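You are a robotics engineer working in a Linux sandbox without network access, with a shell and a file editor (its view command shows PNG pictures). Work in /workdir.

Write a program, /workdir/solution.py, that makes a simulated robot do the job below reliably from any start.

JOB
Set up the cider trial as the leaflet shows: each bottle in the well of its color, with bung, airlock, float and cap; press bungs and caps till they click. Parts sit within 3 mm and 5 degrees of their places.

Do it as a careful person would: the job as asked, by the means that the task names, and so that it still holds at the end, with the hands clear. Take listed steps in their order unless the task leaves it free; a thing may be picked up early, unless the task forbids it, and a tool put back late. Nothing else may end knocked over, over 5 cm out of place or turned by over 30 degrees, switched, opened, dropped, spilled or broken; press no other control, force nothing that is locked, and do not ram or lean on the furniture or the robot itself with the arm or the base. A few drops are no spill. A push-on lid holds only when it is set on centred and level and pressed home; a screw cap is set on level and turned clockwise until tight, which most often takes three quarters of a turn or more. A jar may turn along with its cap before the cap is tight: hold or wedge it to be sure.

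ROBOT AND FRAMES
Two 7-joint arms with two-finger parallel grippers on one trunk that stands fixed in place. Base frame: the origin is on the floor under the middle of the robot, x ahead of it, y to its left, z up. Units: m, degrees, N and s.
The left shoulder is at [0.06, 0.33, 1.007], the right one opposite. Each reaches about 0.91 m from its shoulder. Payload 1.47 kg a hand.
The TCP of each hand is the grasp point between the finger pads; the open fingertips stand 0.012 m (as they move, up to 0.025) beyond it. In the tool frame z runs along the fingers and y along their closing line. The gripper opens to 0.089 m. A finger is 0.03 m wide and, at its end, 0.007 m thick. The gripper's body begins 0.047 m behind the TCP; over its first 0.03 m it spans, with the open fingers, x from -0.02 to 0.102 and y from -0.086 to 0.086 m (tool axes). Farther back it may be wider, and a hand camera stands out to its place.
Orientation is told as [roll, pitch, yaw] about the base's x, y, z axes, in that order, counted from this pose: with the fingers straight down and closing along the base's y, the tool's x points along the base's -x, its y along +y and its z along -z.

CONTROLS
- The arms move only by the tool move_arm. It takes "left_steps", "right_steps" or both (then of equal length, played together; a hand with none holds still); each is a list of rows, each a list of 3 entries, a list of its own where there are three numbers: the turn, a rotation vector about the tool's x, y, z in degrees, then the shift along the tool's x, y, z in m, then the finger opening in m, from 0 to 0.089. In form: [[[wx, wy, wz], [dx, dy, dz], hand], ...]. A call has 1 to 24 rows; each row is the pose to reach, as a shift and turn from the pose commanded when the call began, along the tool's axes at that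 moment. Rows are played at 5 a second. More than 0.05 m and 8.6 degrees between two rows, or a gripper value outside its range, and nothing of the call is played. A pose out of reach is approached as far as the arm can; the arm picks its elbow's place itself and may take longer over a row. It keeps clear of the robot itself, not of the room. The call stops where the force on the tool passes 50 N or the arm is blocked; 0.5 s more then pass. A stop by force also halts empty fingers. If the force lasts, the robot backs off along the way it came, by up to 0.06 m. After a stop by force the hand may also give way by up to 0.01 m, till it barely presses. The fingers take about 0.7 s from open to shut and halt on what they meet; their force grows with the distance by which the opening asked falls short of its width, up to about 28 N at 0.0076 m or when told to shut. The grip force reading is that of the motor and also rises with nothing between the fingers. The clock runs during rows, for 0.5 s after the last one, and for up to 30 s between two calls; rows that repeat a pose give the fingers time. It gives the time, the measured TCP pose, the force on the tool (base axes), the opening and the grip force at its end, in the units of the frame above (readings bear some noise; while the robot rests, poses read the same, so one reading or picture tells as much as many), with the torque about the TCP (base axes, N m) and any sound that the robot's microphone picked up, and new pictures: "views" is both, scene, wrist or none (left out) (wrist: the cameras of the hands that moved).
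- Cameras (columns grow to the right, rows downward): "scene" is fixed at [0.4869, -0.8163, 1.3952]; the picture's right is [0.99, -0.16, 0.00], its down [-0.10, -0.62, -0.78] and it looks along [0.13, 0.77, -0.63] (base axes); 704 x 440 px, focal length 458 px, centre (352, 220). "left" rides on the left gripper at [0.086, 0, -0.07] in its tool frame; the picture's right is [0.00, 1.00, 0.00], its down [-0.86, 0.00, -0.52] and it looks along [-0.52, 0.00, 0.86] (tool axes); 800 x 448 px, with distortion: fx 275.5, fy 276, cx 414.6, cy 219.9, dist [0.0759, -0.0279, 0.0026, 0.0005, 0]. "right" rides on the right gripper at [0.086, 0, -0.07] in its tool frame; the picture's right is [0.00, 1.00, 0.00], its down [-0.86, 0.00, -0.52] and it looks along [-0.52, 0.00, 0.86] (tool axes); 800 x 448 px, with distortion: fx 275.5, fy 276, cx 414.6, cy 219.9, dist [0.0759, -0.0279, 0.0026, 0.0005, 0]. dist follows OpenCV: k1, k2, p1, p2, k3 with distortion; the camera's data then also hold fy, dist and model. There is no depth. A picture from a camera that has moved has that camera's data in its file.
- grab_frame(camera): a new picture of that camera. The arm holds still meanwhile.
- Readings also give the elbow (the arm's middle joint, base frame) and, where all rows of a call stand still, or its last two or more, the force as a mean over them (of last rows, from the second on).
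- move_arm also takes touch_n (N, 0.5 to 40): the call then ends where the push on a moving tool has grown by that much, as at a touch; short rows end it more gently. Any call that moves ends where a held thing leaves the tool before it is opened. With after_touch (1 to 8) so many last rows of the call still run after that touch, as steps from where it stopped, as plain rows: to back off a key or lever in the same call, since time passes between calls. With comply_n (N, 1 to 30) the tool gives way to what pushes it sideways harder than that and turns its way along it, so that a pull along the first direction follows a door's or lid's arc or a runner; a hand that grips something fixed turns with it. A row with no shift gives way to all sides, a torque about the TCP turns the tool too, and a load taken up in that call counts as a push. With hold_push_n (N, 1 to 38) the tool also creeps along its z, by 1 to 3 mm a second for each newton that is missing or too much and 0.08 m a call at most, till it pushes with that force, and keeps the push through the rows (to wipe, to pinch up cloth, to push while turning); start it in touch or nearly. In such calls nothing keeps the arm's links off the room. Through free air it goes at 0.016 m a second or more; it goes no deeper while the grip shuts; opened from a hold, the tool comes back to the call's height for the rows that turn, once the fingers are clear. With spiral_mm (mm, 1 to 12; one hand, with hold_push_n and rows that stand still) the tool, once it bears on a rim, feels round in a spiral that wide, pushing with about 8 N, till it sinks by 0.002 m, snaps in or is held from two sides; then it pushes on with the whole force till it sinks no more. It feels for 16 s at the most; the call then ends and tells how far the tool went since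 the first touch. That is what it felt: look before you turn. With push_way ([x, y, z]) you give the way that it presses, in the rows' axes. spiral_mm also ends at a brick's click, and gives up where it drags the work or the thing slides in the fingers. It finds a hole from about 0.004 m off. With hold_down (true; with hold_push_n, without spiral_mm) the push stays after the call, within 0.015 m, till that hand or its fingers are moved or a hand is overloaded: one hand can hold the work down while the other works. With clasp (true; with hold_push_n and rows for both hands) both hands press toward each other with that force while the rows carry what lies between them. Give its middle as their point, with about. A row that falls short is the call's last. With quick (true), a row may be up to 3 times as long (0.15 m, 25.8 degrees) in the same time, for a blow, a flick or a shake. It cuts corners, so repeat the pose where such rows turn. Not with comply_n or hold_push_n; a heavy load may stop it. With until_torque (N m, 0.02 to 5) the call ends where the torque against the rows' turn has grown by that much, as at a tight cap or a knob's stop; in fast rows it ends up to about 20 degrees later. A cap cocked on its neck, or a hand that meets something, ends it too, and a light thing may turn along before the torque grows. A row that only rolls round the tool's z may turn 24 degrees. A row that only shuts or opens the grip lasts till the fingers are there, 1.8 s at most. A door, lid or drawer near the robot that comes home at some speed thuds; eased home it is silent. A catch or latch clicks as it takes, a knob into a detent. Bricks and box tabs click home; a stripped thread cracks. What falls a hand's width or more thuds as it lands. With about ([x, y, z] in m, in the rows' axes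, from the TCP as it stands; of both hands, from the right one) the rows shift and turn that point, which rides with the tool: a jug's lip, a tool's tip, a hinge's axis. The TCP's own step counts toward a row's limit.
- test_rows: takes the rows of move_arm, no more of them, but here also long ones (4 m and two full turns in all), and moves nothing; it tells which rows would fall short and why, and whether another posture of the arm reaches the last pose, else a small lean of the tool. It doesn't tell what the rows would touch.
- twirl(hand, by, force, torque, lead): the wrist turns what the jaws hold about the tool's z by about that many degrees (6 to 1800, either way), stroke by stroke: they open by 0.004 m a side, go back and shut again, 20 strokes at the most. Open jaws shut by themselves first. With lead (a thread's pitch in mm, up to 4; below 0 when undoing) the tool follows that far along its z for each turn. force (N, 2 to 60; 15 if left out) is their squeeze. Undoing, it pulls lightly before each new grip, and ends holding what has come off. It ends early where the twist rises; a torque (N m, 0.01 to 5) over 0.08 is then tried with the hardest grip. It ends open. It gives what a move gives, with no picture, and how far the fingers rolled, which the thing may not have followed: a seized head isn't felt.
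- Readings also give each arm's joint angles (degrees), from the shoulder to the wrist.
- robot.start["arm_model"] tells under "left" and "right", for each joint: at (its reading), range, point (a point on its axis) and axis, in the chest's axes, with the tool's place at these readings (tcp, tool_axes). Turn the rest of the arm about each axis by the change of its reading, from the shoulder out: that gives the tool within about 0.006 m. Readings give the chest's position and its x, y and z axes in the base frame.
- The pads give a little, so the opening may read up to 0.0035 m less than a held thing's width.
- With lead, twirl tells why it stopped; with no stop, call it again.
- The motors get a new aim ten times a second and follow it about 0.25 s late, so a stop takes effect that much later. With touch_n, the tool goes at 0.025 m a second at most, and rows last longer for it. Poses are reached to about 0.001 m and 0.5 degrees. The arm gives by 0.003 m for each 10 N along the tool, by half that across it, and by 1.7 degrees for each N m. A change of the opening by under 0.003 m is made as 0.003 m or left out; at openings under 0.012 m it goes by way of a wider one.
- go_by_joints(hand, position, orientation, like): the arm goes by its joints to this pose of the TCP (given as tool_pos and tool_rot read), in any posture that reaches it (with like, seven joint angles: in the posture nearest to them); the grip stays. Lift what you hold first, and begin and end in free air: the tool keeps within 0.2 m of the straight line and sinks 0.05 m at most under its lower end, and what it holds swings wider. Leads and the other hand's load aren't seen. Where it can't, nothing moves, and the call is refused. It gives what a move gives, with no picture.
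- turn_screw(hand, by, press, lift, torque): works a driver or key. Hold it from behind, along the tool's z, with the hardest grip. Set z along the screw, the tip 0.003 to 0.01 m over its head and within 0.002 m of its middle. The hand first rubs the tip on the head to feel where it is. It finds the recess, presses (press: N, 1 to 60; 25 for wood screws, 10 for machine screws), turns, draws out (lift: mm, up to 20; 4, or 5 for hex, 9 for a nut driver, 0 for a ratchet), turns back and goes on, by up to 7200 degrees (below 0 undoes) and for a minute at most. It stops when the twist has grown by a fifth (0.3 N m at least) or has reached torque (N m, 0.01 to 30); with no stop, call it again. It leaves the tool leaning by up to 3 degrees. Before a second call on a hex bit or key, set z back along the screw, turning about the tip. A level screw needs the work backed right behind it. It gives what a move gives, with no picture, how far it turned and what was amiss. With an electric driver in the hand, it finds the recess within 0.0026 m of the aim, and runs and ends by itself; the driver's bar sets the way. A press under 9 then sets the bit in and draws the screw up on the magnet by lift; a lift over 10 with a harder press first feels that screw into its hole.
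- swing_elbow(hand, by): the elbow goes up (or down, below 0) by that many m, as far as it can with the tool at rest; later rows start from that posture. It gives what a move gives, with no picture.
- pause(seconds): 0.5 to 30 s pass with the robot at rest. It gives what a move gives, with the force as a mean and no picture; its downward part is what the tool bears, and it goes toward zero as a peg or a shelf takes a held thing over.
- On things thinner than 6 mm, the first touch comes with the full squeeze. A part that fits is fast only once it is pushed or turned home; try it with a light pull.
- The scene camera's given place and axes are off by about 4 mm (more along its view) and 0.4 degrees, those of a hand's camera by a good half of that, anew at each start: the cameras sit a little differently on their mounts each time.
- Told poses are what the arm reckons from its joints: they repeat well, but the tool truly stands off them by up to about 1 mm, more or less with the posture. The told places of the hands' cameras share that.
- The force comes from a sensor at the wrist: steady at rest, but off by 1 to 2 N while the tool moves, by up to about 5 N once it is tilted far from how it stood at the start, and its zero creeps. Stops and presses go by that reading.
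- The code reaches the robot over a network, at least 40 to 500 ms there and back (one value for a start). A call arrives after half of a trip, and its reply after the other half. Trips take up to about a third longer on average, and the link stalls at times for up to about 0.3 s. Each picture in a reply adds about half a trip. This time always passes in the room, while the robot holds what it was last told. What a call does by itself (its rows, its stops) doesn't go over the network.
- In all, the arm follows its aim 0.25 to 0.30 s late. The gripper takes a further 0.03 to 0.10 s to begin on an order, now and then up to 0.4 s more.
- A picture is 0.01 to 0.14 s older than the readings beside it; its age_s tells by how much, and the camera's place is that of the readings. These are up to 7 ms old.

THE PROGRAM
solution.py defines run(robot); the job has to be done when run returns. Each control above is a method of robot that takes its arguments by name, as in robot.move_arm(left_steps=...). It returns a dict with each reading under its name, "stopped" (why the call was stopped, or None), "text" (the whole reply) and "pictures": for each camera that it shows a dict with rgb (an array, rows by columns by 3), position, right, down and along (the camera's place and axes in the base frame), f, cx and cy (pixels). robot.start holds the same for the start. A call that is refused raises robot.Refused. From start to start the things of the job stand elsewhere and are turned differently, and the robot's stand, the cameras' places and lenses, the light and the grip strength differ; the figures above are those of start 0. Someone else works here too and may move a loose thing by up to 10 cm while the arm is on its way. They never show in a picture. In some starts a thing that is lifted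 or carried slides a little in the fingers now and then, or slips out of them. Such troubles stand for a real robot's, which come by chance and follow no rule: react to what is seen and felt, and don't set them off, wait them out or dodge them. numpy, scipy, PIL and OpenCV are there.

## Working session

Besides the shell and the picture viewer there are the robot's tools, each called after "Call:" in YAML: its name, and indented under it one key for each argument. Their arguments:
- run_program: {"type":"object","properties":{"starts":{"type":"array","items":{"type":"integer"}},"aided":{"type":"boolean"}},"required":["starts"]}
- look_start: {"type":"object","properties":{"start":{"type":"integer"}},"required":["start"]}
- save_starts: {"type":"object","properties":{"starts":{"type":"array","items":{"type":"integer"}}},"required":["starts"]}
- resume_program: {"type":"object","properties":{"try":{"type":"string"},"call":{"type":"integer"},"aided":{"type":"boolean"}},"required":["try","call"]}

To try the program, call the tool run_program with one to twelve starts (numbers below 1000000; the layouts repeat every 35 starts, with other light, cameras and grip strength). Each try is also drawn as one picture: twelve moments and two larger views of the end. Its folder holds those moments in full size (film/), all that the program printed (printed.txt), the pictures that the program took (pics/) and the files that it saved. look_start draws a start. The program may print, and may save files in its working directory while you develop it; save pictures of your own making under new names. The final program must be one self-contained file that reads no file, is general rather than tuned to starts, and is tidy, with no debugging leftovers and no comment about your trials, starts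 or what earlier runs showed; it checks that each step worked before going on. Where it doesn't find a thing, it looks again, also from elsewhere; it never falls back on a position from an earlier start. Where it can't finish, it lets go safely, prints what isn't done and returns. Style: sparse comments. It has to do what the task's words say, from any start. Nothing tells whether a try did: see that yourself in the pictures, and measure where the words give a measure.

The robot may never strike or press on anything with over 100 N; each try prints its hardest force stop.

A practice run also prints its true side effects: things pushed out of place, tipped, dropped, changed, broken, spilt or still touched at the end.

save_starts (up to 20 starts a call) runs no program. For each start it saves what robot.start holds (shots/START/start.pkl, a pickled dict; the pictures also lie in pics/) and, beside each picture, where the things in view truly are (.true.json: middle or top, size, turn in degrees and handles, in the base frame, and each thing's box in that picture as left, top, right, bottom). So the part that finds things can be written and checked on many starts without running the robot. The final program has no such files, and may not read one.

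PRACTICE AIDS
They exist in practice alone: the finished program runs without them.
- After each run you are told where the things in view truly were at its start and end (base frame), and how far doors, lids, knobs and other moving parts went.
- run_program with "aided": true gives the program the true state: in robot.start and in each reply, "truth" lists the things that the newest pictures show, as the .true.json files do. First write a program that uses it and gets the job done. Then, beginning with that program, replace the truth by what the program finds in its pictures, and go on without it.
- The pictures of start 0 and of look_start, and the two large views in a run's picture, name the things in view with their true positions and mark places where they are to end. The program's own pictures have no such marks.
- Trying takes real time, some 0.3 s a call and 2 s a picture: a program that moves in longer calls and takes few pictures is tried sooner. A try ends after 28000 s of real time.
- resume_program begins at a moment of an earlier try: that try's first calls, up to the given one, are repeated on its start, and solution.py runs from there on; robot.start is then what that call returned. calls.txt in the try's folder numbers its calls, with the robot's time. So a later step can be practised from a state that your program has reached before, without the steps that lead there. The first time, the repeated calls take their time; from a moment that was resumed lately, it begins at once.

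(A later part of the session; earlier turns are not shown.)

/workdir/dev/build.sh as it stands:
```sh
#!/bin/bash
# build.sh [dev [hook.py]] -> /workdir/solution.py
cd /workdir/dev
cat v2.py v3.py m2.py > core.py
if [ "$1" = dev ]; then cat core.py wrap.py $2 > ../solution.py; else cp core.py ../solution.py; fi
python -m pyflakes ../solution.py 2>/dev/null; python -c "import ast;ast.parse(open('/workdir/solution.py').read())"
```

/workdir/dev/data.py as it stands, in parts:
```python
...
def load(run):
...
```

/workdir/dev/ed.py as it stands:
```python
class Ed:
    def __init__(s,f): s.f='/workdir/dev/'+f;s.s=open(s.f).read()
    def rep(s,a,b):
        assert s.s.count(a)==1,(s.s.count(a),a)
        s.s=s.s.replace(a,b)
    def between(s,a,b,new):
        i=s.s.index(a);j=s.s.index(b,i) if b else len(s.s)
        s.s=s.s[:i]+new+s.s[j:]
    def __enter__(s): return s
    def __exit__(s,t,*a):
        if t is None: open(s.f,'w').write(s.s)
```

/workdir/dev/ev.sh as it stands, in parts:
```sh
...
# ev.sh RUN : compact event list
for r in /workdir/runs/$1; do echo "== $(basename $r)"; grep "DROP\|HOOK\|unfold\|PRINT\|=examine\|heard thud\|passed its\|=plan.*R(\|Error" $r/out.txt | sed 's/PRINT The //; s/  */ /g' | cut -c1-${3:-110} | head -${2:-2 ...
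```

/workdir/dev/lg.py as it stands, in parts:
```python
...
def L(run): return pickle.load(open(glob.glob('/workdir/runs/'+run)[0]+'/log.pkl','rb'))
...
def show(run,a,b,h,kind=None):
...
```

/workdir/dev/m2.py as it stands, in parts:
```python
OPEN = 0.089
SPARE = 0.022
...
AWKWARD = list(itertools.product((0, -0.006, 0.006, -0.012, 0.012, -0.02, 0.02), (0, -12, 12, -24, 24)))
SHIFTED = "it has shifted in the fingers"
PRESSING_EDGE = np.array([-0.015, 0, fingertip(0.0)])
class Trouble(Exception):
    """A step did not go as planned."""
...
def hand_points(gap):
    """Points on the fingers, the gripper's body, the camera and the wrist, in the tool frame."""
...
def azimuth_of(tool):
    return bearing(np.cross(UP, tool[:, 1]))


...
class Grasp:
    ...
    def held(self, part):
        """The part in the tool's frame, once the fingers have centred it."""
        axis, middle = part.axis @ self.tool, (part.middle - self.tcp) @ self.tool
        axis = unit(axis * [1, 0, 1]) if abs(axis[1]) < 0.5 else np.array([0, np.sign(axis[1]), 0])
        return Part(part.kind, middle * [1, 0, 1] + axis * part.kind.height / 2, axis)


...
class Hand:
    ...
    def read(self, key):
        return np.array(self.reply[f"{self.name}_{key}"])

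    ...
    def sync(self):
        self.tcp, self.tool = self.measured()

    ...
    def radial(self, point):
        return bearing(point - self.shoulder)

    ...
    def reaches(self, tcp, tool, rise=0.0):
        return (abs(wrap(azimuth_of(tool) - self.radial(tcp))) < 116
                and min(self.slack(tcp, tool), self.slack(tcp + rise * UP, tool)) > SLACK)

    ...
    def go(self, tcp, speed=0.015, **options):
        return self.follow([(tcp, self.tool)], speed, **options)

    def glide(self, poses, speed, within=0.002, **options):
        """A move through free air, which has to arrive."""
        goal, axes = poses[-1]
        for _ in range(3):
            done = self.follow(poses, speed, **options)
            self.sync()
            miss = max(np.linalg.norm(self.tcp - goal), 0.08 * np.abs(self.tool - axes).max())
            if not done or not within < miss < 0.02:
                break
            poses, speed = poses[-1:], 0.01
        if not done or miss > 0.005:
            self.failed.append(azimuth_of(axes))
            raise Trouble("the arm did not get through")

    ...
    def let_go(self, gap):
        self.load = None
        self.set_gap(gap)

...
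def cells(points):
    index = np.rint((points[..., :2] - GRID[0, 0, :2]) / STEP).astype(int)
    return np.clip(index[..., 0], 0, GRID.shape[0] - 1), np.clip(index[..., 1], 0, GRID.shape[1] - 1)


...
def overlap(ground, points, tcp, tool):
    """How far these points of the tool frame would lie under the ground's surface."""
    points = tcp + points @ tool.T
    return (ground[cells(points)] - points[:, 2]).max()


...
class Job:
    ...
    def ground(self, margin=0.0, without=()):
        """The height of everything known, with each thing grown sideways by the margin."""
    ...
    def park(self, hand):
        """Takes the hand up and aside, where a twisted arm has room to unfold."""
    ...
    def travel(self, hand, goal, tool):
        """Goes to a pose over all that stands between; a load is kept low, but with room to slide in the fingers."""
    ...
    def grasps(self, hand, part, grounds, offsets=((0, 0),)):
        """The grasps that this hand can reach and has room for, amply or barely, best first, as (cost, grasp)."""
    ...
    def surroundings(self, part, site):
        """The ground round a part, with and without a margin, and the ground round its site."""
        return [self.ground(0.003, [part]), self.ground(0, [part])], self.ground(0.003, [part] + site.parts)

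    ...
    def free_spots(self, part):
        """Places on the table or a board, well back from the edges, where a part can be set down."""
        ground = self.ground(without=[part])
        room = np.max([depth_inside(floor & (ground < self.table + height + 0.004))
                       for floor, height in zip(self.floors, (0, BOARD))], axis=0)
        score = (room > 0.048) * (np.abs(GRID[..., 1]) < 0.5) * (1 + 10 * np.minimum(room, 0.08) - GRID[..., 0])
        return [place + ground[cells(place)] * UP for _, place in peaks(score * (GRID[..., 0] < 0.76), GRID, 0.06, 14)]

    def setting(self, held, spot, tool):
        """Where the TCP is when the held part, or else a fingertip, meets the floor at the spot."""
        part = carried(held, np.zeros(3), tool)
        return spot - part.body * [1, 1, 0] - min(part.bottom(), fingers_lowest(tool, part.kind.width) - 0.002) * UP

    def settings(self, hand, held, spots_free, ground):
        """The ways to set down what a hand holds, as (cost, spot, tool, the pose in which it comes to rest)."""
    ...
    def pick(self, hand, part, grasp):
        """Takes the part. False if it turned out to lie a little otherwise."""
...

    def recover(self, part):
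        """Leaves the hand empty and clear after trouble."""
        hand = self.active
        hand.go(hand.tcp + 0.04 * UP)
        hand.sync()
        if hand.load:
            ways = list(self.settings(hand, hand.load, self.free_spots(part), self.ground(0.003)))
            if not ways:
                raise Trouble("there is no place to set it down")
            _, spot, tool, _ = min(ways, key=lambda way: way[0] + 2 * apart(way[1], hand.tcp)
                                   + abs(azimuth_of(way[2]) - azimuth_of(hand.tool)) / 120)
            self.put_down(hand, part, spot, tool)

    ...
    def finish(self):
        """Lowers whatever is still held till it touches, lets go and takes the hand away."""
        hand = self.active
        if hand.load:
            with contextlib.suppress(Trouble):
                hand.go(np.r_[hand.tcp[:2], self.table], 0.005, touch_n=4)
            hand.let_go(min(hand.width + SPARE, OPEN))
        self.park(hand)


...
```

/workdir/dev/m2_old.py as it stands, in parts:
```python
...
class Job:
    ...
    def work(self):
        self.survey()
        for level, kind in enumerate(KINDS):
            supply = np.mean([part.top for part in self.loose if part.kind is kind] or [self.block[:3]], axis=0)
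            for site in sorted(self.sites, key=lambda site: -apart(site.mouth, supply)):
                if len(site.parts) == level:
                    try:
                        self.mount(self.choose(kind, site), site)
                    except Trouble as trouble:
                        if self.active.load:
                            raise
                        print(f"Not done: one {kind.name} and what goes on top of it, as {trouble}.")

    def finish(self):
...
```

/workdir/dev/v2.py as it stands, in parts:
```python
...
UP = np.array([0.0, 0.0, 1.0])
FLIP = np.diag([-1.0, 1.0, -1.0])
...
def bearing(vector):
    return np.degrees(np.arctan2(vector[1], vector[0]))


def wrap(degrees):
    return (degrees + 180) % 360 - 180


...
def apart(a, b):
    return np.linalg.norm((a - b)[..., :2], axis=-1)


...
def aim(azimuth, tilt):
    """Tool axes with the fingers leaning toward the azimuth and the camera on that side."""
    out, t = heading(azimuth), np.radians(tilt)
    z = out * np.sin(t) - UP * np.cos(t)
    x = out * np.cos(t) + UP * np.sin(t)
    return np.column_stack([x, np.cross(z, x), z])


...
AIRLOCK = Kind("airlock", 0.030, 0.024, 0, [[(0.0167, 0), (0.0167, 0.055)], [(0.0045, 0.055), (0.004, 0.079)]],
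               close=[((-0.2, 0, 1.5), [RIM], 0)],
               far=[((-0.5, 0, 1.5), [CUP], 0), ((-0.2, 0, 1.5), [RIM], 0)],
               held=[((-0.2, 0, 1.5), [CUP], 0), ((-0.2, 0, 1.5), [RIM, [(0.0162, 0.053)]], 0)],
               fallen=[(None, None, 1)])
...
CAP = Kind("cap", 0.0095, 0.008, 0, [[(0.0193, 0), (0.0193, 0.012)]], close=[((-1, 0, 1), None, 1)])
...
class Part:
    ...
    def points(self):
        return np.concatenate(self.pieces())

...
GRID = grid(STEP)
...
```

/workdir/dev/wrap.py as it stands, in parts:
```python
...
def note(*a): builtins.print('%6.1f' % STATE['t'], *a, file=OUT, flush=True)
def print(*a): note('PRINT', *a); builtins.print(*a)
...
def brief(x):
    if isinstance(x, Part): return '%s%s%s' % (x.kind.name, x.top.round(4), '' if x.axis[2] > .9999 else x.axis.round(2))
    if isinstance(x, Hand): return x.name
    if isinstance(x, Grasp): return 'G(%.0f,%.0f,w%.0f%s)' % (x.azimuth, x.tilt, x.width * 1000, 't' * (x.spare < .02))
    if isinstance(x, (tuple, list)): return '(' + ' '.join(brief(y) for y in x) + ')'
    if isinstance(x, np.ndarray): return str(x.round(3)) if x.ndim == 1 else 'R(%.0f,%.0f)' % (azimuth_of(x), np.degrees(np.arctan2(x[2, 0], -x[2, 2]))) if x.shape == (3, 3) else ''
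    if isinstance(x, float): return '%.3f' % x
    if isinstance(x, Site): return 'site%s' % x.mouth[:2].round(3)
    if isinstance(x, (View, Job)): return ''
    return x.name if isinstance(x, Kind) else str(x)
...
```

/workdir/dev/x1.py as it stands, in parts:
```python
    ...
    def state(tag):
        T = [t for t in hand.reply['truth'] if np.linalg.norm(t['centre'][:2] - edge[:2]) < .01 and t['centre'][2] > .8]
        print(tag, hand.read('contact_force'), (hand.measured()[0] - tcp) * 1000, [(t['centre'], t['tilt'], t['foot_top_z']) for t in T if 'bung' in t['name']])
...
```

```bash
cd /workdir/dev; cat > t52.py <<'EOF'
from lg import *
import os,re
rows=[]
for r in sorted(glob.glob('/workdir/runs/02[4-7]*')+glob.glob('/workdir/runs/03*')):
    if not os.path.exists(r+'/log.pkl') or not os.path.exists(r+'/out.txt'): continue
    G=pickle.load(open(r+'/log.pkl','rb'));L=open(r+'/out.txt').read().split('\n')
    for k,l in enumerate(L):
        m=re.match(r'\s*([\d.]+)\s+>put_down #(\d+)\s+(\w+) (\w+).*\[\s*([\d.]+)\s+(-?[\d.]+)\s+[\d.]+\s*\] R\((-?\d+),(-?\d+)\)',l)
        if not m: continue
        i=int(m[2]);h=m[3];e=[g for g in G[:i] if 'time_s' in g][-1];sh=np.array([.06,.33 if h=='left' else -.33,1.007])
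        p=np.array(e[h+'_tool_pos']);R=Rotation.from_euler('xyz',e[h+'_tool_rot'],degrees=True).as_matrix()@FLIP;s=1 if h=='left' else -1
        nxt=next((x for x in L[k+1:] if 'release at' in x or 'PRINT' in x),'');ok='release' in nxt
        j=i
        while j+1<len(G) and G[j+1].get('tag','').startswith('put_down'): j+=1
        f=[g for g in G[i:j+1] if 'time_s' in g][-1] if j>=i else e
        t0=np.degrees(np.arctan2(R[2,0],-R[2,2]));g=np.array([float(m[5]),float(m[6]),0])
        if abs(t0-int(m[8]))>40 or not ok: print(r[-11:],m[4][:3],'ok  ' if ok else 'FAIL','r%.2f off%4.0f t%3.0f -> r%.2f off%4.0f t%3.0f'%(apart(p,sh),s*wrap(azimuth_of(R)-bearing(p-sh)),t0,apart(g,sh),s*wrap(int(m[7])-bearing(g-sh)),int(m[8])),np.int32(e[h+'_joint angles'])[2:],np.int32(f[h+'_joint angles'])[2:])
EOF
python t52.py; grep -c "did not get through" ../runs/02[5-7]*/out.txt ../runs/03*/out.txt | grep -v ":0"; python - <<'EOF'
import pickle
s=pickle.load(open('/workdir/runs/034_start134/state.pkl','rb'))[0]
import glob
s=pickle.load(open(glob.glob('/workdir/shots/*/start.pkl')[0],'rb'))
print([j['range'] for j in s['arm_model']['right']['joints']] if 'joints' in s['arm_model']['right'] else s['arm_model']['right'].keys())
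EOF
```

```text
024_start20 cap ok   r0.62 off   0 t 57 -> r0.63 off  84 t-30 [ -41  115  162   31 -132] [-43  69  62  86  48]
024_start20 cap ok   r0.58 off  -0 t 58 -> r0.60 off  63 t-30 [  4 132   0 -56  -2] [-31  62  47  92  35]
024_start20 cap ok   r0.64 off -15 t 61 -> r0.66 off -84 t-30 [ -23  113  147   38 -146] [-44  62  10  72 -80]
024_start21 bun ok   r0.73 off  15 t 61 -> r0.61 off  63 t-30 [-57  80 155   8 -88] [-43  53  57  99  35]
024_start21 bun FAIL r0.67 off   0 t 41 -> r0.56 off   0 t 41 [  2 111  -5   7   4] [ -6 139  -5 -26   5]
024_start21 cap ok   r0.54 off  60 t-16 -> r0.57 off   0 t 60 [  64   28  133  -93 -110] [ 36 138   9 -62 -31]
024_start21 cap ok   r0.58 off  56 t  3 -> r0.56 off   0 t 60 [  52   28  128  -85 -110] [ 27 141   6 -62 -21]
024_start23 cap ok   r0.61 off  -0 t 61 -> r0.62 off  63 t-30 [ 45 127  10 -58 -43] [-36  48  52  98  38]
024_start24 bun ok   r0.58 off   0 t 58 -> r0.65 off -84 t-30 [  46  125 -169   35  140] [ 46  60 -67  91 -49]
024_start24 bun ok   r0.58 off -31 t 60 -> r0.55 off  63 t-30 [ 34 124 -49 -34 -20] [-19  83  35  80  34]
024_start24 bun ok   r0.49 off  -3 t 91 -> r0.55 off  -0 t 28 [-136  160  175   67 -172] [-18 132  51   2 -42]
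024_start24 cap ok   r0.55 off   0 t 63 -> r0.58 off  63 t-30 [ -2 136   0 -67   3] [-36  69  48  90  32]
024_start24 cap ok   r0.56 off   0 t 62 -> r0.58 off  63 t-30 [  4 135   1 -64  -4] [-40  69  51  92  31]
30_start116 flo ok   r0.57 off  19 t  0 -> r0.62 off   0 t 60 [-13 104  10  42  12] [-17 131  -5 -50  13]
036_start43 air ok   r0.70 off  -0 t 30 -> r0.55 off  21 t-30 [ 3 87 -1 39  1] [-4 57 11 95 13]
036_start43 air FAIL r0.75 off  -5 t 31 -> r0.73 off  42 t 30 [ 14  82 -19  15   6] [-20  74 -12  33  60]
036_start45 air ok   r0.68 off   0 t 30 -> r0.58 off  42 t-30 [-7 93  3 37 -2] [-6 55 20 93 29]
036_start46 cap ok   r0.53 off   0 t 61 -> r0.61 off -63 t-30 [ -1 141   0 -68   1] [ 34  56 -49  94 -37]
036_start46 cap FAIL r0.61 off -63 t 45 -> r0.56 off  21 t-30 [ 70 104 -45  35 -57] [ 37  50 -21  99  29]
036_start46 cap ok   r0.57 off  20 t-31 -> r0.59 off  -0 t 30 [ 37  50 -19 100  28] [ 32 122 -65   9  51]
036_start46 cap ok   r0.68 off   0 t 59 -> r0.66 off -84 t-30 [-32 111 -12 -46  35] [ 43  57 -64  89 -51]
036_start47 bun ok   r0.64 off  -0 t 58 -> r0.61 off -63 t-30 [  0 120   0 -48   0] [ 27  58 -44  91 -38]
036_start47 air ok   r0.60 off  -0 t 30 -> r0.57 off -42 t-30 [  2 113   0  33   0] [ -9  62  -9  89 -33]
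038_start51 bun ok   r0.50 off  31 t 57 -> r0.55 off -63 t-30 [-29 142  46 -43  25] [ 27  81 -40  83 -33]
038_start51 bun ok   r0.55 off -54 t 30 -> r0.55 off   0 t-30 [ 57 123 -29  19 -47] [ 26  53 -19 100   9]
038_start51 cap ok   r0.77 off -15 t 60 -> r0.61 off -84 t-30 [-13  71 -50 -36  45] [ 42  78 -59  83 -45]
038_start51 cap ok   r0.65 off -33 t -0 -> r0.65 off   0 t 60 [ 21  76 -20  55 -22] [  6 121   2 -48  -5]
038_start54 flo ok   r0.55 off  67 t 45 -> r0.56 off  21 t-30 [-63 119  16  26  79] [-20  52  23 101   9]
038_start54 flo FAIL r0.55 off  -0 t 60 -> r0.56 off  84 t-30 [ 36 139   7 -64 -31] [  67   26  122  -89 -105]
038_start54 flo FAIL r0.55 off  63 t -8 -> r0.56 off  21 t-30 [  72   25  117  -93 -105] [  74   27  116  -93 -105]
038_start54 flo FAIL r0.55 off  62 t -9 -> r0.56 off -84 t-30 [  72   31  120  -93 -103] [  71   24  119  -93 -113]
038_start54 flo FAIL r0.55 off  55 t -9 -> r0.56 off  21 t-30 [  73   29  119  -94 -111] [  71   20  120  -95 -117]
038_start54 flo FAIL r0.55 off  53 t-10 -> r0.56 off  63 t-30 [  69   26  123  -95 -114] [  69   28  124  -94 -113]
038_start56 cap ok   r0.78 off -36 t 60 -> r0.66 off -84 t-30 [ 62  75 -26   7 -57] [ 25  57 -51  81 -55]
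038_start56 cap ok   r0.58 off   0 t 63 -> r0.57 off  63 t-30 [-37 132  -4 -66  34] [-17  77  35  81  36]
038_start56 cap ok   r0.70 off  -3 t 60 -> r0.66 off -84 t-30 [-26 104 -16 -44  31] [ 39  56 -63  86 -52]
../runs/026_start39/out.txt:1
../runs/027_start100/out.txt:1
../runs/027_start101/out.txt:1
../runs/027_start107/out.txt:1
../runs/030_start115/out.txt:1
../runs/036_start43/out.txt:2
../runs/036_start46/out.txt:1
../runs/038_start54/out.txt:5
dict_keys(['at', 'range', 'point', 'axis', 'slides', 'tcp', 'tool_axes'])
```

```bash
cd /workdir/dev; tail -8 ../runs/038_start54/out.txt | cut -c1-150; python lg.py 038_start54 404 410 right | cut -c1-150; for s in 52 56; do grep -B4 -A5 "passed its" ../runs/038_start$s/out.txt | grep -v "=measure" | cut -c1-130; done; python - <<'EOF'
from lg import *
for s in (52,56):
    G=L('038_start%d'%s);i=next(i for i,e in enumerate(G) if 'passed its' in (e.get('stopped') or ''));show('038_start%d'%s,i-7,i+3,'left','bung')
EOF
```

```text
 942.6  >recover #402  float[ 0.6221 -0.3506  0.7488][-0. -0. -1.]
 944.3   >put_down #403  right float[ 0.6221 -0.3506  0.7488][-0. -0. -1.] [ 0.618 -0.348  0.746] R(-65,-30)
 945.6 PRINT Stopped, as the arm did not get through.
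 950.3    stopped stopped in row 19 (right hand): the force on the tool changed by as much as was asked; the
 961.0    unfold right [ -95.   20.   98.   95.  147.  -61. -153.] [  3. -24. -14. 126.  -0.  48. -11.]
 961.0 PRINT Not done in well 1: float, cap.
 961.0 PRINT Not done in well 2: float, cap.
 961.0 PRINT Not done in well 3: float, cap.
404 950.3 [ 0.6074 -0.3546  0.7846] az-56 t-10 sl157 F [-0.9  0.  -0.2] g 0.0256 [ -20   75   51   41  139  -79 -113]   row 19 (right hand): the force
405 952.0 [ 0.6075 -0.3546  0.7846] az-56 t-10 sl157 F [-0.5  0.1 -1. ] g 0.0477 [ -20   75   51   41  139  -79 -113]   
406 957.0 [ 0.4997 -0.4807  1.0998] az-19 t30 sl264 F [-0.7  0.1 -1.2] g 0.0477 [ -94   20   97   94  147  -61 -153]   
407 961.0 [ 0.5201 -0.4204  1.1207] az0 t30 sl245 F [-0.7  0.4 -1. ] g 0.0477 [  3 -24 -14 126   0  47 -11]   
 493.8   =seated True
 493.8  >press #222  bung[0.7318 0.0484 0.9069] site[0.732 0.049]
 514.7    heard snap
 521.7    stopped stopped in row 9 (left hand): the force on the tool passed its limit at 51 N (the readings
 538.0   =press True
 538.0 >mount #245  airlock[ 0.594  -0.2797  0.8303] site[0.732 0.049]
 538.0  >plan #245  airlock[ 0.594  -0.2797  0.8303] site[0.732 0.049]
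 538.0   =plan (right G(5,30,w33) None)
 538.0  >pick #245  right airlock[ 0.594  -0.2797  0.8303] G(5,30,w33)
 466.9   =seated True
 466.9  >press #251  bung[0.6951 0.0068 0.9075] site[0.694 0.007]
 484.5    heard snap
 484.5    stopped stopped in row 3 (left hand): the force on the tool passed its limit at 50 N (the readings
 506.2   =press True
 506.2 >mount #275  bung[0.7719 0.276  0.7755] site[0.696 0.091]
 506.2  >plan #275  bung[0.7719 0.276  0.7755] site[0.696 0.091]
 506.2   =plan (left G(-4,30,w36) None)
 506.2  >pick #275  left bung[0.7719 0.276  0.7755] G(-4,30,w36)
230 508.7 [0.7317 0.048  0.9284] az-23 t31 sl105 F [-1.9  0.7 16.7] g 0.0 [20 33  3 89 -2 25  1] [0.731, 0.049, 0.887] 1  
231 510.2 [0.7313 0.048  0.9279] az-23 t32 sl107 F [-1.4  0.6 19.9] g 0.0 [20 33  3 89 -2 25  1] [0.731, 0.049, 0.887] 1  
232 511.7 [0.7312 0.048  0.9275] az-23 t32 sl108 F [-2.7  1.1 22.9] g 0.0 [20 33  3 89 -2 24  1] [0.731, 0.049, 0.886] 1  
233 513.2 [0.7308 0.0481 0.927 ] az-23 t32 sl109 F [-2.2  0.9 26.2] g 0.0 [20 33  3 90 -3 24  1] [0.731, 0.049, 0.886] 2  
234 514.7 [0.7314 0.0482 0.9231] az-23 t32 sl110 F [ 1.  -0.8 25.3] g 0.0 [20 33  3 90 -2 23  1] [0.731, 0.049, 0.882] 0  
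235 517.2 [0.7329 0.0488 0.9505] az-23 t30 sl95 F [0.  0.  0.1] g 0.0 [20 33  3 86 -2 31  1] [0.731, 0.049, 0.882] 0  
236 519.1 [0.7319 0.0549 0.9292] az-23 t30 sl102 F [ 0.  -0.3  0.3] g 0.0 [19 33  3 88 -2 28  1] [0.731, 0.049, 0.882] 0  
237 521.7 [0.7325 0.0557 0.925 ] az-23 t30 sl105 F [0.4 0.6 1.5] g 0.0 [19 33  3 89 -2 26  0] [0.731, 0.048, 0.882] 0  row 9 (left hand): the force on the too 
238 523.2 [0.7317 0.0551 0.9335] az-23 t30 sl101 F [-0.1 -0.1  0.2] g 0.0 [19 33  3 88 -2 29  1] [0.731, 0.048, 0.882] 0  
239 524.9 [0.7274 0.0429 0.9303] az-23 t30 sl103 F [-0.1 -0.2  0.2] g 0.0 [20 33  3 88 -3 28  2] [0.731, 0.048, 0.882] 0  
257 476.2 [0.6958 0.007  0.9288] az-27 t31 sl119 F [-0.4 -0.3  9.2] g 0.0 [34 31 -8 93  8 25 -5] [0.694, 0.007, 0.887] 2  
258 477.6 [0.6958 0.007  0.9288] az-27 t31 sl119 F [-2.9  1.  13.7] g 0.0 [34 31 -8 93  8 24 -5] [0.694, 0.007, 0.887] 2  
259 478.8 [0.6957 0.0071 0.9286] az-27 t31 sl120 F [-2.   1.6 17. ] g 0.0 [34 31 -8 93  8 24 -5] [0.695, 0.007, 0.887] 2  
260 480.0 [0.6956 0.0072 0.928 ] az-27 t32 sl122 F [-2.3  1.9 20.6] g 0.0 [34 31 -8 94  8 23 -5] [0.695, 0.007, 0.887] 2  
261 481.2 [0.6955 0.0073 0.9275] az-27 t32 sl123 F [-1.8  1.6 22.9] g 0.0 [34 31 -8 94  8 23 -5] [0.695, 0.007, 0.886] 2  
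262 482.4 [0.6957 0.0071 0.9272] az-27 t32 sl123 F [-3.5  2.4 27.2] g 0.0 [34 31 -8 94  8 22 -5] [0.695, 0.007, 0.886] 2  
263 483.6 [0.6953 0.0073 0.9269] az-27 t33 sl126 F [-1.8  1.6 29.3] g 0.0 [34 30 -8 95  8 21 -5] [0.695, 0.007, 0.886] 2  
264 484.5 [0.6955 0.0065 0.9232] az-27 t32 sl125 F [-1.9 -0.3  1. ] g 0.0 [34 31 -7 95  8 21 -5] [0.695, 0.007, 0.882] 0  row 3 (left hand): the force on the too 
265 486.1 [0.6958 0.0066 0.9506] az-27 t30 sl112 F [-0.4  0.1 -0.2] g 0.0 [34 29 -8 91  7 28 -4] [0.694, 0.007, 0.882] 0  
266 487.7 [0.6959 0.0145 0.9296] az-27 t30 sl120 F [-0.3  0.1 -0.1] g 0.0 [33 30 -7 94  8 25 -5] [0.694, 0.007, 0.882] 0  Traceback (most recent call last):
  File "/workdir/dev/lg.py", line 17, in <module>
    if __name__=='__main__': show(sys.argv[1],int(sys.argv[2]),int(sys.argv[3]),*sys.argv[4:])
                             ~~~~^^^^^^^^^^^^^^^^^^^^^^^^^^^^^^^^^^^^^^^^^^^^^^^^^^^^^^^^^^^^^
  File "/workdir/dev/lg.py", line 9, in show
    e=G[i]
      ~^^^
IndexError: list index out of range
```

```bash
cd /workdir/dev; python - <<'EOF'
from ed import Ed
with Ed('m2.py') as e:
    e.rep('''SHIFTED = "it has shifted in the fingers"''','''SHIFTED, STUCK = "it has shifted in the fingers", "the arm did not get through"''')
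    e.rep('''raise Trouble("the arm did not get through")''','''raise Trouble(STUCK)''')
    e.rep('''        hand.sync()
        if hand.load:
            ways = list(self.settings(hand, hand.load, self.free_spots(part), self.ground(0.003)))
            if not ways:
                raise Trouble("there is no place to set it down")
            _, spot''','''        hand.sync()
        if hand.load:
            ways = list(self.settings(hand, hand.load, self.free_spots(part), self.ground(0.003)))
            if not ways or self.troubles[-2:] == [STUCK, STUCK]:
                return self.lower(hand)
            _, spot''')
    e.rep('''    def recover(self, part):''','''    def lower(self, hand):
        """Lowers what the hand holds till it touches, and lets go."""
        with contextlib.suppress(Trouble):
            hand.go(np.r_[hand.tcp[:2], self.table], 0.005, touch_n=4)
        hand.let_go(min(hand.width + SPARE, OPEN))
        hand.go(hand.tcp + 0.08 * UP)
        hand.sync()

    def recover(self, part):''')
    e.rep('''        """Lowers whatever is still held till it touches, lets go and takes the hand away."""
        hand = self.active
        if hand.load:
            with contextlib.suppress(Trouble):
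                hand.go(np.r_[hand.tcp[:2], self.table], 0.005, touch_n=4)
            hand.let_go(min(hand.width + SPARE, OPEN))
        self.park(hand)
''','''        if self.active.load:
            self.lower(self.active)
        self.park(self.active)
''')
EOF
cat > hook_gap.py <<'EOF'
import random
P_GAP = {'bottle': 0, 'bung': .15, 'airlock': .7, 'float': .7, 'cap': .35}
RNG = []
_mount = Job.mount
def awkward(s, part, site):
    """Lays the part down against an obstacle, where no plain grasp exists."""
    rng, kind = RNG[0], part.kind
    near, _ = s.surroundings(part, site); hand = min(s.hands, key=lambda h: apart(h.shoulder, part.top))
    G = [g for _, g in s.grasps(hand, part, near[:1]) if g.tilt == (30 if kind in (AIRLOCK, CAP) else 45)]
    if not G: return
    g = near[1]
    for _ in range(300):
        place = part.top + rng.uniform(0, .7) * (site.mouth - part.top) + [rng.gauss(0, .02), rng.gauss(0, .02), 0]
        if g[cells(place)] > s.table + .01 or place[0] < .58: continue
        if min(apart(GRID[g > s.table + .02], place)) > .035: continue
        tool = aim(hand.radial(place) + rng.uniform(-100, 100), -30 if kind is not CAP else rng.choice([30, -30]))
        tcp = s.setting(G[0].held(part), np.r_[place[:2], s.table], tool)
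        tcp = tcp + max(overlap(near[0], np.concatenate([hand_points(.06), G[0].held(part).points()]), tcp, tool) + .006, .01) * UP
        if hand.reaches(tcp, tool, .08) and tcp[2] < s.table + .085: break
    else: return
    if not s.pick(hand, part, G[0]): return
    s.travel(hand, tcp, tool); note('   DROP gap', kind.name, hand.tcp.round(3))
    hand.let_go(hand.width + .02); hand.go(hand.tcp + .06 * UP)
def mount(s, part, site):
    if not RNG: RNG.append(random.Random(int(s.robot.start['left_tool_pos'][0] * 1e4) + 3))
    if part in s.loose and part.axis[2] > .99 and not s.troubles[:0] and RNG[0].random() < P_GAP[part.kind.name]:
        try: awkward(s, part, site)
        except Trouble as e:
            note('   HOOK', e); s.loose = [p for p in s.loose if p is not part]; s.recover(part)
    return _mount(s, part, site)
Job.mount = mount
print = lambda *a: note('PRINT', *a)
EOF
sed -i "s/'t' \* (x.spare < .02))/'t' * (x.spare < .02) + (' s%.0f r%d' % (1000 * x.shift, x.roll) if x.shift or x.roll else ''))/" wrap.py; ./build.sh dev hook_gap.py
```

```text
(no output)
```

Call:
run_program:
  starts: [50,56,57,58]
  aided: true

```text
start 50: the program ran to its end; ended at 2115 s after 823 calls; force stops 0; side effects: none; picture: runs/039_start50/film.png
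truly, at the start (base frame, m): soapstone block middle [0.746, -0.082, 0.757], turned -82.0 degrees; red label bottle middle [0.684, 0.33, 0.815], turned -87.0 degrees; airlock middle [0.59, -0.285, 0.789], turned -91.0 degrees; airlock float middle [0.589, -0.35, 0.769], turned -91.0 degrees; yellow label bottle middle [0.774, 0.335, 0.815], turned -87.0 degrees; airlock middle [0.68, -0.286, 0.789], turned -91.0 degrees; airlock float middle [0.679, -0.351, 0.769], turned -91.0 degrees; green label bottle middle [0.594, 0.325, 0.815], turned -87.0 degrees; airlock middle [0.77, -0.287, 0.789], turned -91.0 degrees; airlock float middle [0.769, -0.352, 0.769], turned -91.0 degrees; rubber bung middle [0.6, 0.23, 0.762], turned -87.0 degrees; dust cap middle [0.588, -0.416, 0.754], turned -91.0 degrees; rubber bung middle [0.69, 0.235, 0.762], turned -87.0 degrees; dust cap middle [0.678, -0.417, 0.754], turned -91.0 degrees; rubber bung middle [0.779, 0.24, 0.762], turned -87.0 degrees; dust cap middle [0.768, -0.418, 0.754], turned -91.0 degrees
truly, at the end (base frame, m): soapstone block middle [0.747, -0.082, 0.757], turned -82.0 degrees; red label bottle middle [0.736, 0.002, 0.816], turned -113.0 degrees; airlock middle [0.736, 0.002, 0.911], turned -70.0 degrees; airlock float middle [0.737, 0.002, 0.92], turned -66.0 degrees; yellow label bottle middle [0.747, -0.081, 0.816], turned -119.0 degrees; airlock middle [0.747, -0.081, 0.912], turned -146.0 degrees; airlock float middle [0.748, -0.08, 0.92], turned 178.0 degrees; green label bottle middle [0.758, -0.166, 0.816], turned -121.0 degrees; airlock middle [0.758, -0.166, 0.911], turned -82.0 degrees; airlock float middle [0.759, -0.165, 0.92], turned -156.0 degrees; rubber bung middle [0.758, -0.166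, 0.882], turned -120.0 degrees; dust cap middle [0.736, 0.002, 0.949], turned -19.0 degrees; rubber bung middle [0.747, -0.081, 0.882], turned 155.0 degrees; dust cap middle [0.748, -0.08, 0.949], turned -55.0 degrees; rubber bung middle [0.736, 0.002, 0.882], turned -104.0 degrees; dust cap middle [0.758, -0.166, 0.949], turned 135.0 degrees

start 56: the program ran to its end; ended at 1276 s after 648 calls; force stops 1, the hardest at 50 N; side effects: none; picture: runs/039_start56/film.png
truly, at the start (base frame, m): soapstone block middle [0.693, 0.006, 0.757], turned -91.0 degrees; red label bottle middle [0.682, 0.37, 0.815], turned -91.0 degrees; airlock middle [0.59, -0.3, 0.789], turned -89.0 degrees; airlock float middle [0.591, -0.365, 0.769], turned -89.0 degrees; yellow label bottle middle [0.772, 0.37, 0.815], turned -91.0 degrees; airlock middle [0.68, -0.298, 0.789], turned -89.0 degrees; airlock float middle [0.681, -0.363, 0.769], turned -89.0 degrees; green label bottle middle [0.592, 0.371, 0.815], turned -91.0 degrees; airlock middle [0.77, -0.297, 0.789], turned -89.0 degrees; airlock float middle [0.771, -0.362, 0.769], turned -89.0 degrees; rubber bung middle [0.591, 0.276, 0.762], turned -91.0 degrees; dust cap middle [0.592, -0.431, 0.754], turned -89.0 degrees; rubber bung middle [0.681, 0.275, 0.762], turned -91.0 degrees; dust cap middle [0.682, -0.429, 0.754], turned -89.0 degrees; rubber bung middle [0.771, 0.275, 0.762], turned -91.0 degrees; dust cap middle [0.772, -0.428, 0.754], turned -89.0 degrees
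truly, at the end (base frame, m): soapstone block middle [0.693, 0.006, 0.757], turned -91.0 degrees; red label bottle middle [0.696, 0.092, 0.816], turned -118.0 degrees; airlock middle [0.696, 0.091, 0.911], turned -109.0 degrees; airlock float middle [0.696, 0.09, 0.92], turned 171.0 degrees; yellow label bottle middle [0.694, 0.005, 0.816], turned -121.0 degrees; airlock middle [0.693, 0.006, 0.912], turned -64.0 degrees; airlock float middle [0.693, 0.007, 0.92], turned -56.0 degrees; green label bottle middle [0.692, -0.079, 0.816], turned -130.0 degrees; airlock middle [0.692, -0.079, 0.911], turned -150.0 degrees; airlock float middle [0.693, -0.079, 0.92], turned -32.0 degrees; rubber bung middle [0.692, -0.079, 0.882], turned -112.0 degrees; dust cap middle [0.696, 0.091, 0.949], turned -45.0 degrees; rubber bung middle [0.693, 0.005, 0.882], turned -112.0 degrees; dust cap middle [0.693, 0.006, 0.949], turned -48.0 degrees; rubber bung middle [0.696, 0.092, 0.882], turned -106.0 degrees; dust cap middle [0.692, -0.079, 0.949], turned -135.0 degrees

start 57: the program ran to its end; ended at 1891 s after 760 calls; force stops 0; side effects: none; picture: runs/039_start57/film.png
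truly, at the start (base frame, m): soapstone block middle [0.815, -0.072, 0.757], turned -79.0 degrees; red label bottle middle [0.705, 0.337, 0.815], turned -100.0 degrees; airlock middle [0.589, -0.281, 0.789], turned -90.0 degrees; airlock float middle [0.589, -0.346, 0.769], turned -90.0 degrees; yellow label bottle middle [0.793, 0.322, 0.815], turned -100.0 degrees; airlock middle [0.679, -0.282, 0.789], turned -90.0 degrees; airlock float middle [0.679, -0.347, 0.769], turned -90.0 degrees; green label bottle middle [0.616, 0.352, 0.815], turned -100.0 degrees; airlock middle [0.769, -0.282, 0.789], turned -90.0 degrees; airlock float middle [0.769, -0.347, 0.769], turned -90.0 degrees; rubber bung middle [0.6, 0.259, 0.762], turned -100.0 degrees; dust cap middle [0.588, -0.412, 0.754], turned -90.0 degrees; rubber bung middle [0.689, 0.244, 0.762], turned -100.0 degrees; dust cap middle [0.678, -0.413, 0.754], turned -90.0 degrees; rubber bung middle [0.778, 0.228, 0.762], turned -100.0 degrees; dust cap middle [0.768, -0.413, 0.754], turned -90.0 degrees
truly, at the end (base frame, m): soapstone block middle [0.818, -0.07, 0.757], turned -77.0 degrees; red label bottle middle [0.799, 0.014, 0.816], turned -123.0 degrees; airlock middle [0.799, 0.014, 0.911], turned 70.0 degrees; airlock float middle [0.798, 0.014, 0.92], turned -113.0 degrees; yellow label bottle middle [0.819, -0.069, 0.816], turned -126.0 degrees; airlock middle [0.819, -0.069, 0.911], turned -104.0 degrees; airlock float middle [0.818, -0.067, 0.92], turned 66.0 degrees; green label bottle middle [0.837, -0.153, 0.816], turned -146.0 degrees; airlock middle [0.838, -0.153, 0.912], turned -81.0 degrees; airlock float middle [0.839, -0.154, 0.92], turned -75.0 degrees; rubber bung middle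 [0.837, -0.153, 0.882], turned -132.0 degrees; dust cap middle [0.799, 0.014, 0.949], turned -56.0 degrees; rubber bung middle [0.819, -0.069, 0.882], turned -120.0 degrees; dust cap middle [0.819, -0.069, 0.949], turned -61.0 degrees; rubber bung middle [0.799, 0.014, 0.882], turned -113.0 degrees; dust cap middle [0.838, -0.153, 0.949], turned 5.0 degrees

start 58: the program ran to its end; ended at 1525 s after 661 calls; force stops 0; side effects: none; picture: runs/039_start58/film.png
truly, at the start (base frame, m): soapstone block middle [0.77, 0.003, 0.757], turned -67.0 degrees; red label bottle middle [0.688, 0.362, 0.815], turned -95.0 degrees; airlock middle [0.592, -0.28, 0.789], turned -90.0 degrees; airlock float middle [0.592, -0.345, 0.769], turned -90.0 degrees; yellow label bottle middle [0.777, 0.354, 0.815], turned -95.0 degrees; airlock middle [0.682, -0.281, 0.789], turned -90.0 degrees; airlock float middle [0.682, -0.346, 0.769], turned -90.0 degrees; green label bottle middle [0.598, 0.369, 0.815], turned -95.0 degrees; airlock middle [0.772, -0.281, 0.789], turned -90.0 degrees; airlock float middle [0.772, -0.346, 0.769], turned -90.0 degrees; rubber bung middle [0.59, 0.274, 0.762], turned -95.0 degrees; dust cap middle [0.592, -0.411, 0.754], turned -90.0 degrees; rubber bung middle [0.68, 0.267, 0.762], turned -95.0 degrees; dust cap middle [0.682, -0.412, 0.754], turned -90.0 degrees; rubber bung middle [0.77, 0.26, 0.762], turned -95.0 degrees; dust cap middle [0.772, -0.412, 0.754], turned -90.0 degrees
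truly, at the end (base frame, m): soapstone block middle [0.771, 0.003, 0.757], turned -67.0 degrees; red label bottle middle [0.738, 0.081, 0.816], turned -118.0 degrees; airlock middle [0.738, 0.08, 0.911], turned -73.0 degrees; airlock float middle [0.738, 0.08, 0.92], turned -57.0 degrees; yellow label bottle middle [0.771, 0.002, 0.816], turned -120.0 degrees; airlock middle [0.77, 0.003, 0.911], turned -70.0 degrees; airlock float middle [0.77, 0.002, 0.92], turned -80.0 degrees; green label bottle middle [0.804, -0.075, 0.816], turned -128.0 degrees; airlock middle [0.803, -0.075, 0.911], turned -76.0 degrees; airlock float middle [0.803, -0.073, 0.92], turned -107.0 degrees; rubber bung middle [0.804, -0.075, 0.882], turned -117.0 degrees; dust cap middle [0.738, 0.08, 0.949], turned 34.0 degrees; rubber bung middle [0.771, 0.002, 0.882], turned -112.0 degrees; dust cap middle [0.77, 0.003, 0.949], turned -34.0 degrees; rubber bung middle [0.738, 0.081, 0.882], turned -109.0 degrees; dust cap middle [0.803, -0.075, 0.949], turned -64.0 degrees
```

```bash
cd /workdir/dev; ./build.sh; cp ../solution.py final_039.py; cp final_031.py ../solution.py; for s in 50 56 57 58; do echo "== $s"; grep "DROP\|HOOK\|PRINT\|=plan.* r-\?[0-9]*) \|passed its\|Error" ../runs/039_start$s/out.txt | sed 's/PRINT The //; s/  */ /g' | cut -c1-84 | grep -v "not where it was" | tr '\n' '|'; echo; done
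```

```text
== 50
 340.0 DROP gap bung [0.719 0.092 0.809]| 819.5 DROP gap airlock [ 0.698 -0.282 0.821]| 847.5 =plan (right G(93,15,w79 s6 r-24) ([ 0.618 -0.111 0.741] R(21,30)))| 898.5 =plan (right G(94,15,w79 s6 r-24) ([ 0.618 -0.111 0.741] R(21,30)))| 949.6 airlock: no hand can get at it.| 981.3 airlock: no hand can get at it.|1205.8 DROP gap float [ 0.682 -0.348 0.816]|1423.8 DROP gap float [ 0.741 -0.346 0.816]|1612.4 DROP gap cap [ 0.661 -0.251 0.813]|1713.1 DROP gap cap [ 0.692 -0.311 0.813]|1912.1 DROP gap cap [ 0.773 -0.315 0.813]|1955.8 cap: it slipped out of the fingers.|
== 56
 49.8 bottle: it slipped out of the fingers.| 381.2 stopped stopped in row 3 (left hand): the force on the tool passed its limit | 428.1 DROP gap airlock [ 0.59 -0.285 0.819]| 578.6 DROP gap airlock [ 0.754 -0.275 0.807]| 601.0 =plan (right G(-74,30,w33 s0 r12) ([ 0.612 -0.195 0.739] R(-7,19)))| 690.8 DROP gap float [ 0.625 -0.296 0.807]| 853.2 DROP gap float [ 0.741 -0.309 0.807]|1081.7 DROP gap cap [ 0.723 -0.299 0.814]|
== 57
 563.1 DROP gap airlock [ 0.621 -0.232 0.827]| 731.3 DROP gap airlock [ 0.681 -0.237 0.827]| 757.8 =plan (right G(395,30,w79 s-12 r-12) ([ 0.672 -0.141 0.742] R(17,30)))| 782.8 airlock: the fingers did not close on it.| 820.2 =plan (right G(383,45,w79 s0 r-12) ([ 0.672 -0.141 0.742] R(-4,30)))| 845.2 airlock: the fingers did not close on it.| 882.5 =plan (right G(20,45,w79 s0 r-12) ([ 0.618 -0.108 0.742] R(64,30)))| 908.0 airlock: the fingers did not close on it.| 962.1 airlock: a finger met something.|1024.0 airlock: the fingers did not close on it.|1079.4 =plan (right G(33,30,w79 s-6 r-12) ([ 0.672 -0.081 0.742] R(22,30)))|1199.7 DROP gap float [ 0.598 -0.292 0.807]|1226.3 float: the arm did not get through.|1482.2 DROP gap float [ 0.717 -0.301 0.807]|1808.7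 DROP gap cap [ 0.826 -0.262 0.816]|
== 58
 440.2 DROP gap airlock [ 0.614 -0.27 0.822]| 689.2 DROP gap float [ 0.709 -0.216 0.816]| 826.2 DROP gap float [ 0.727 -0.346 0.816]|1158.6 DROP gap cap [ 0.631 -0.24 0.808]|1313.0 DROP gap cap [ 0.691 -0.3 0.812]|1377.8 =plan (right G(-71,-30,w39 s0 r12) ([ 0.675 -0.378 0.75 ] R(-4,59)))|
```

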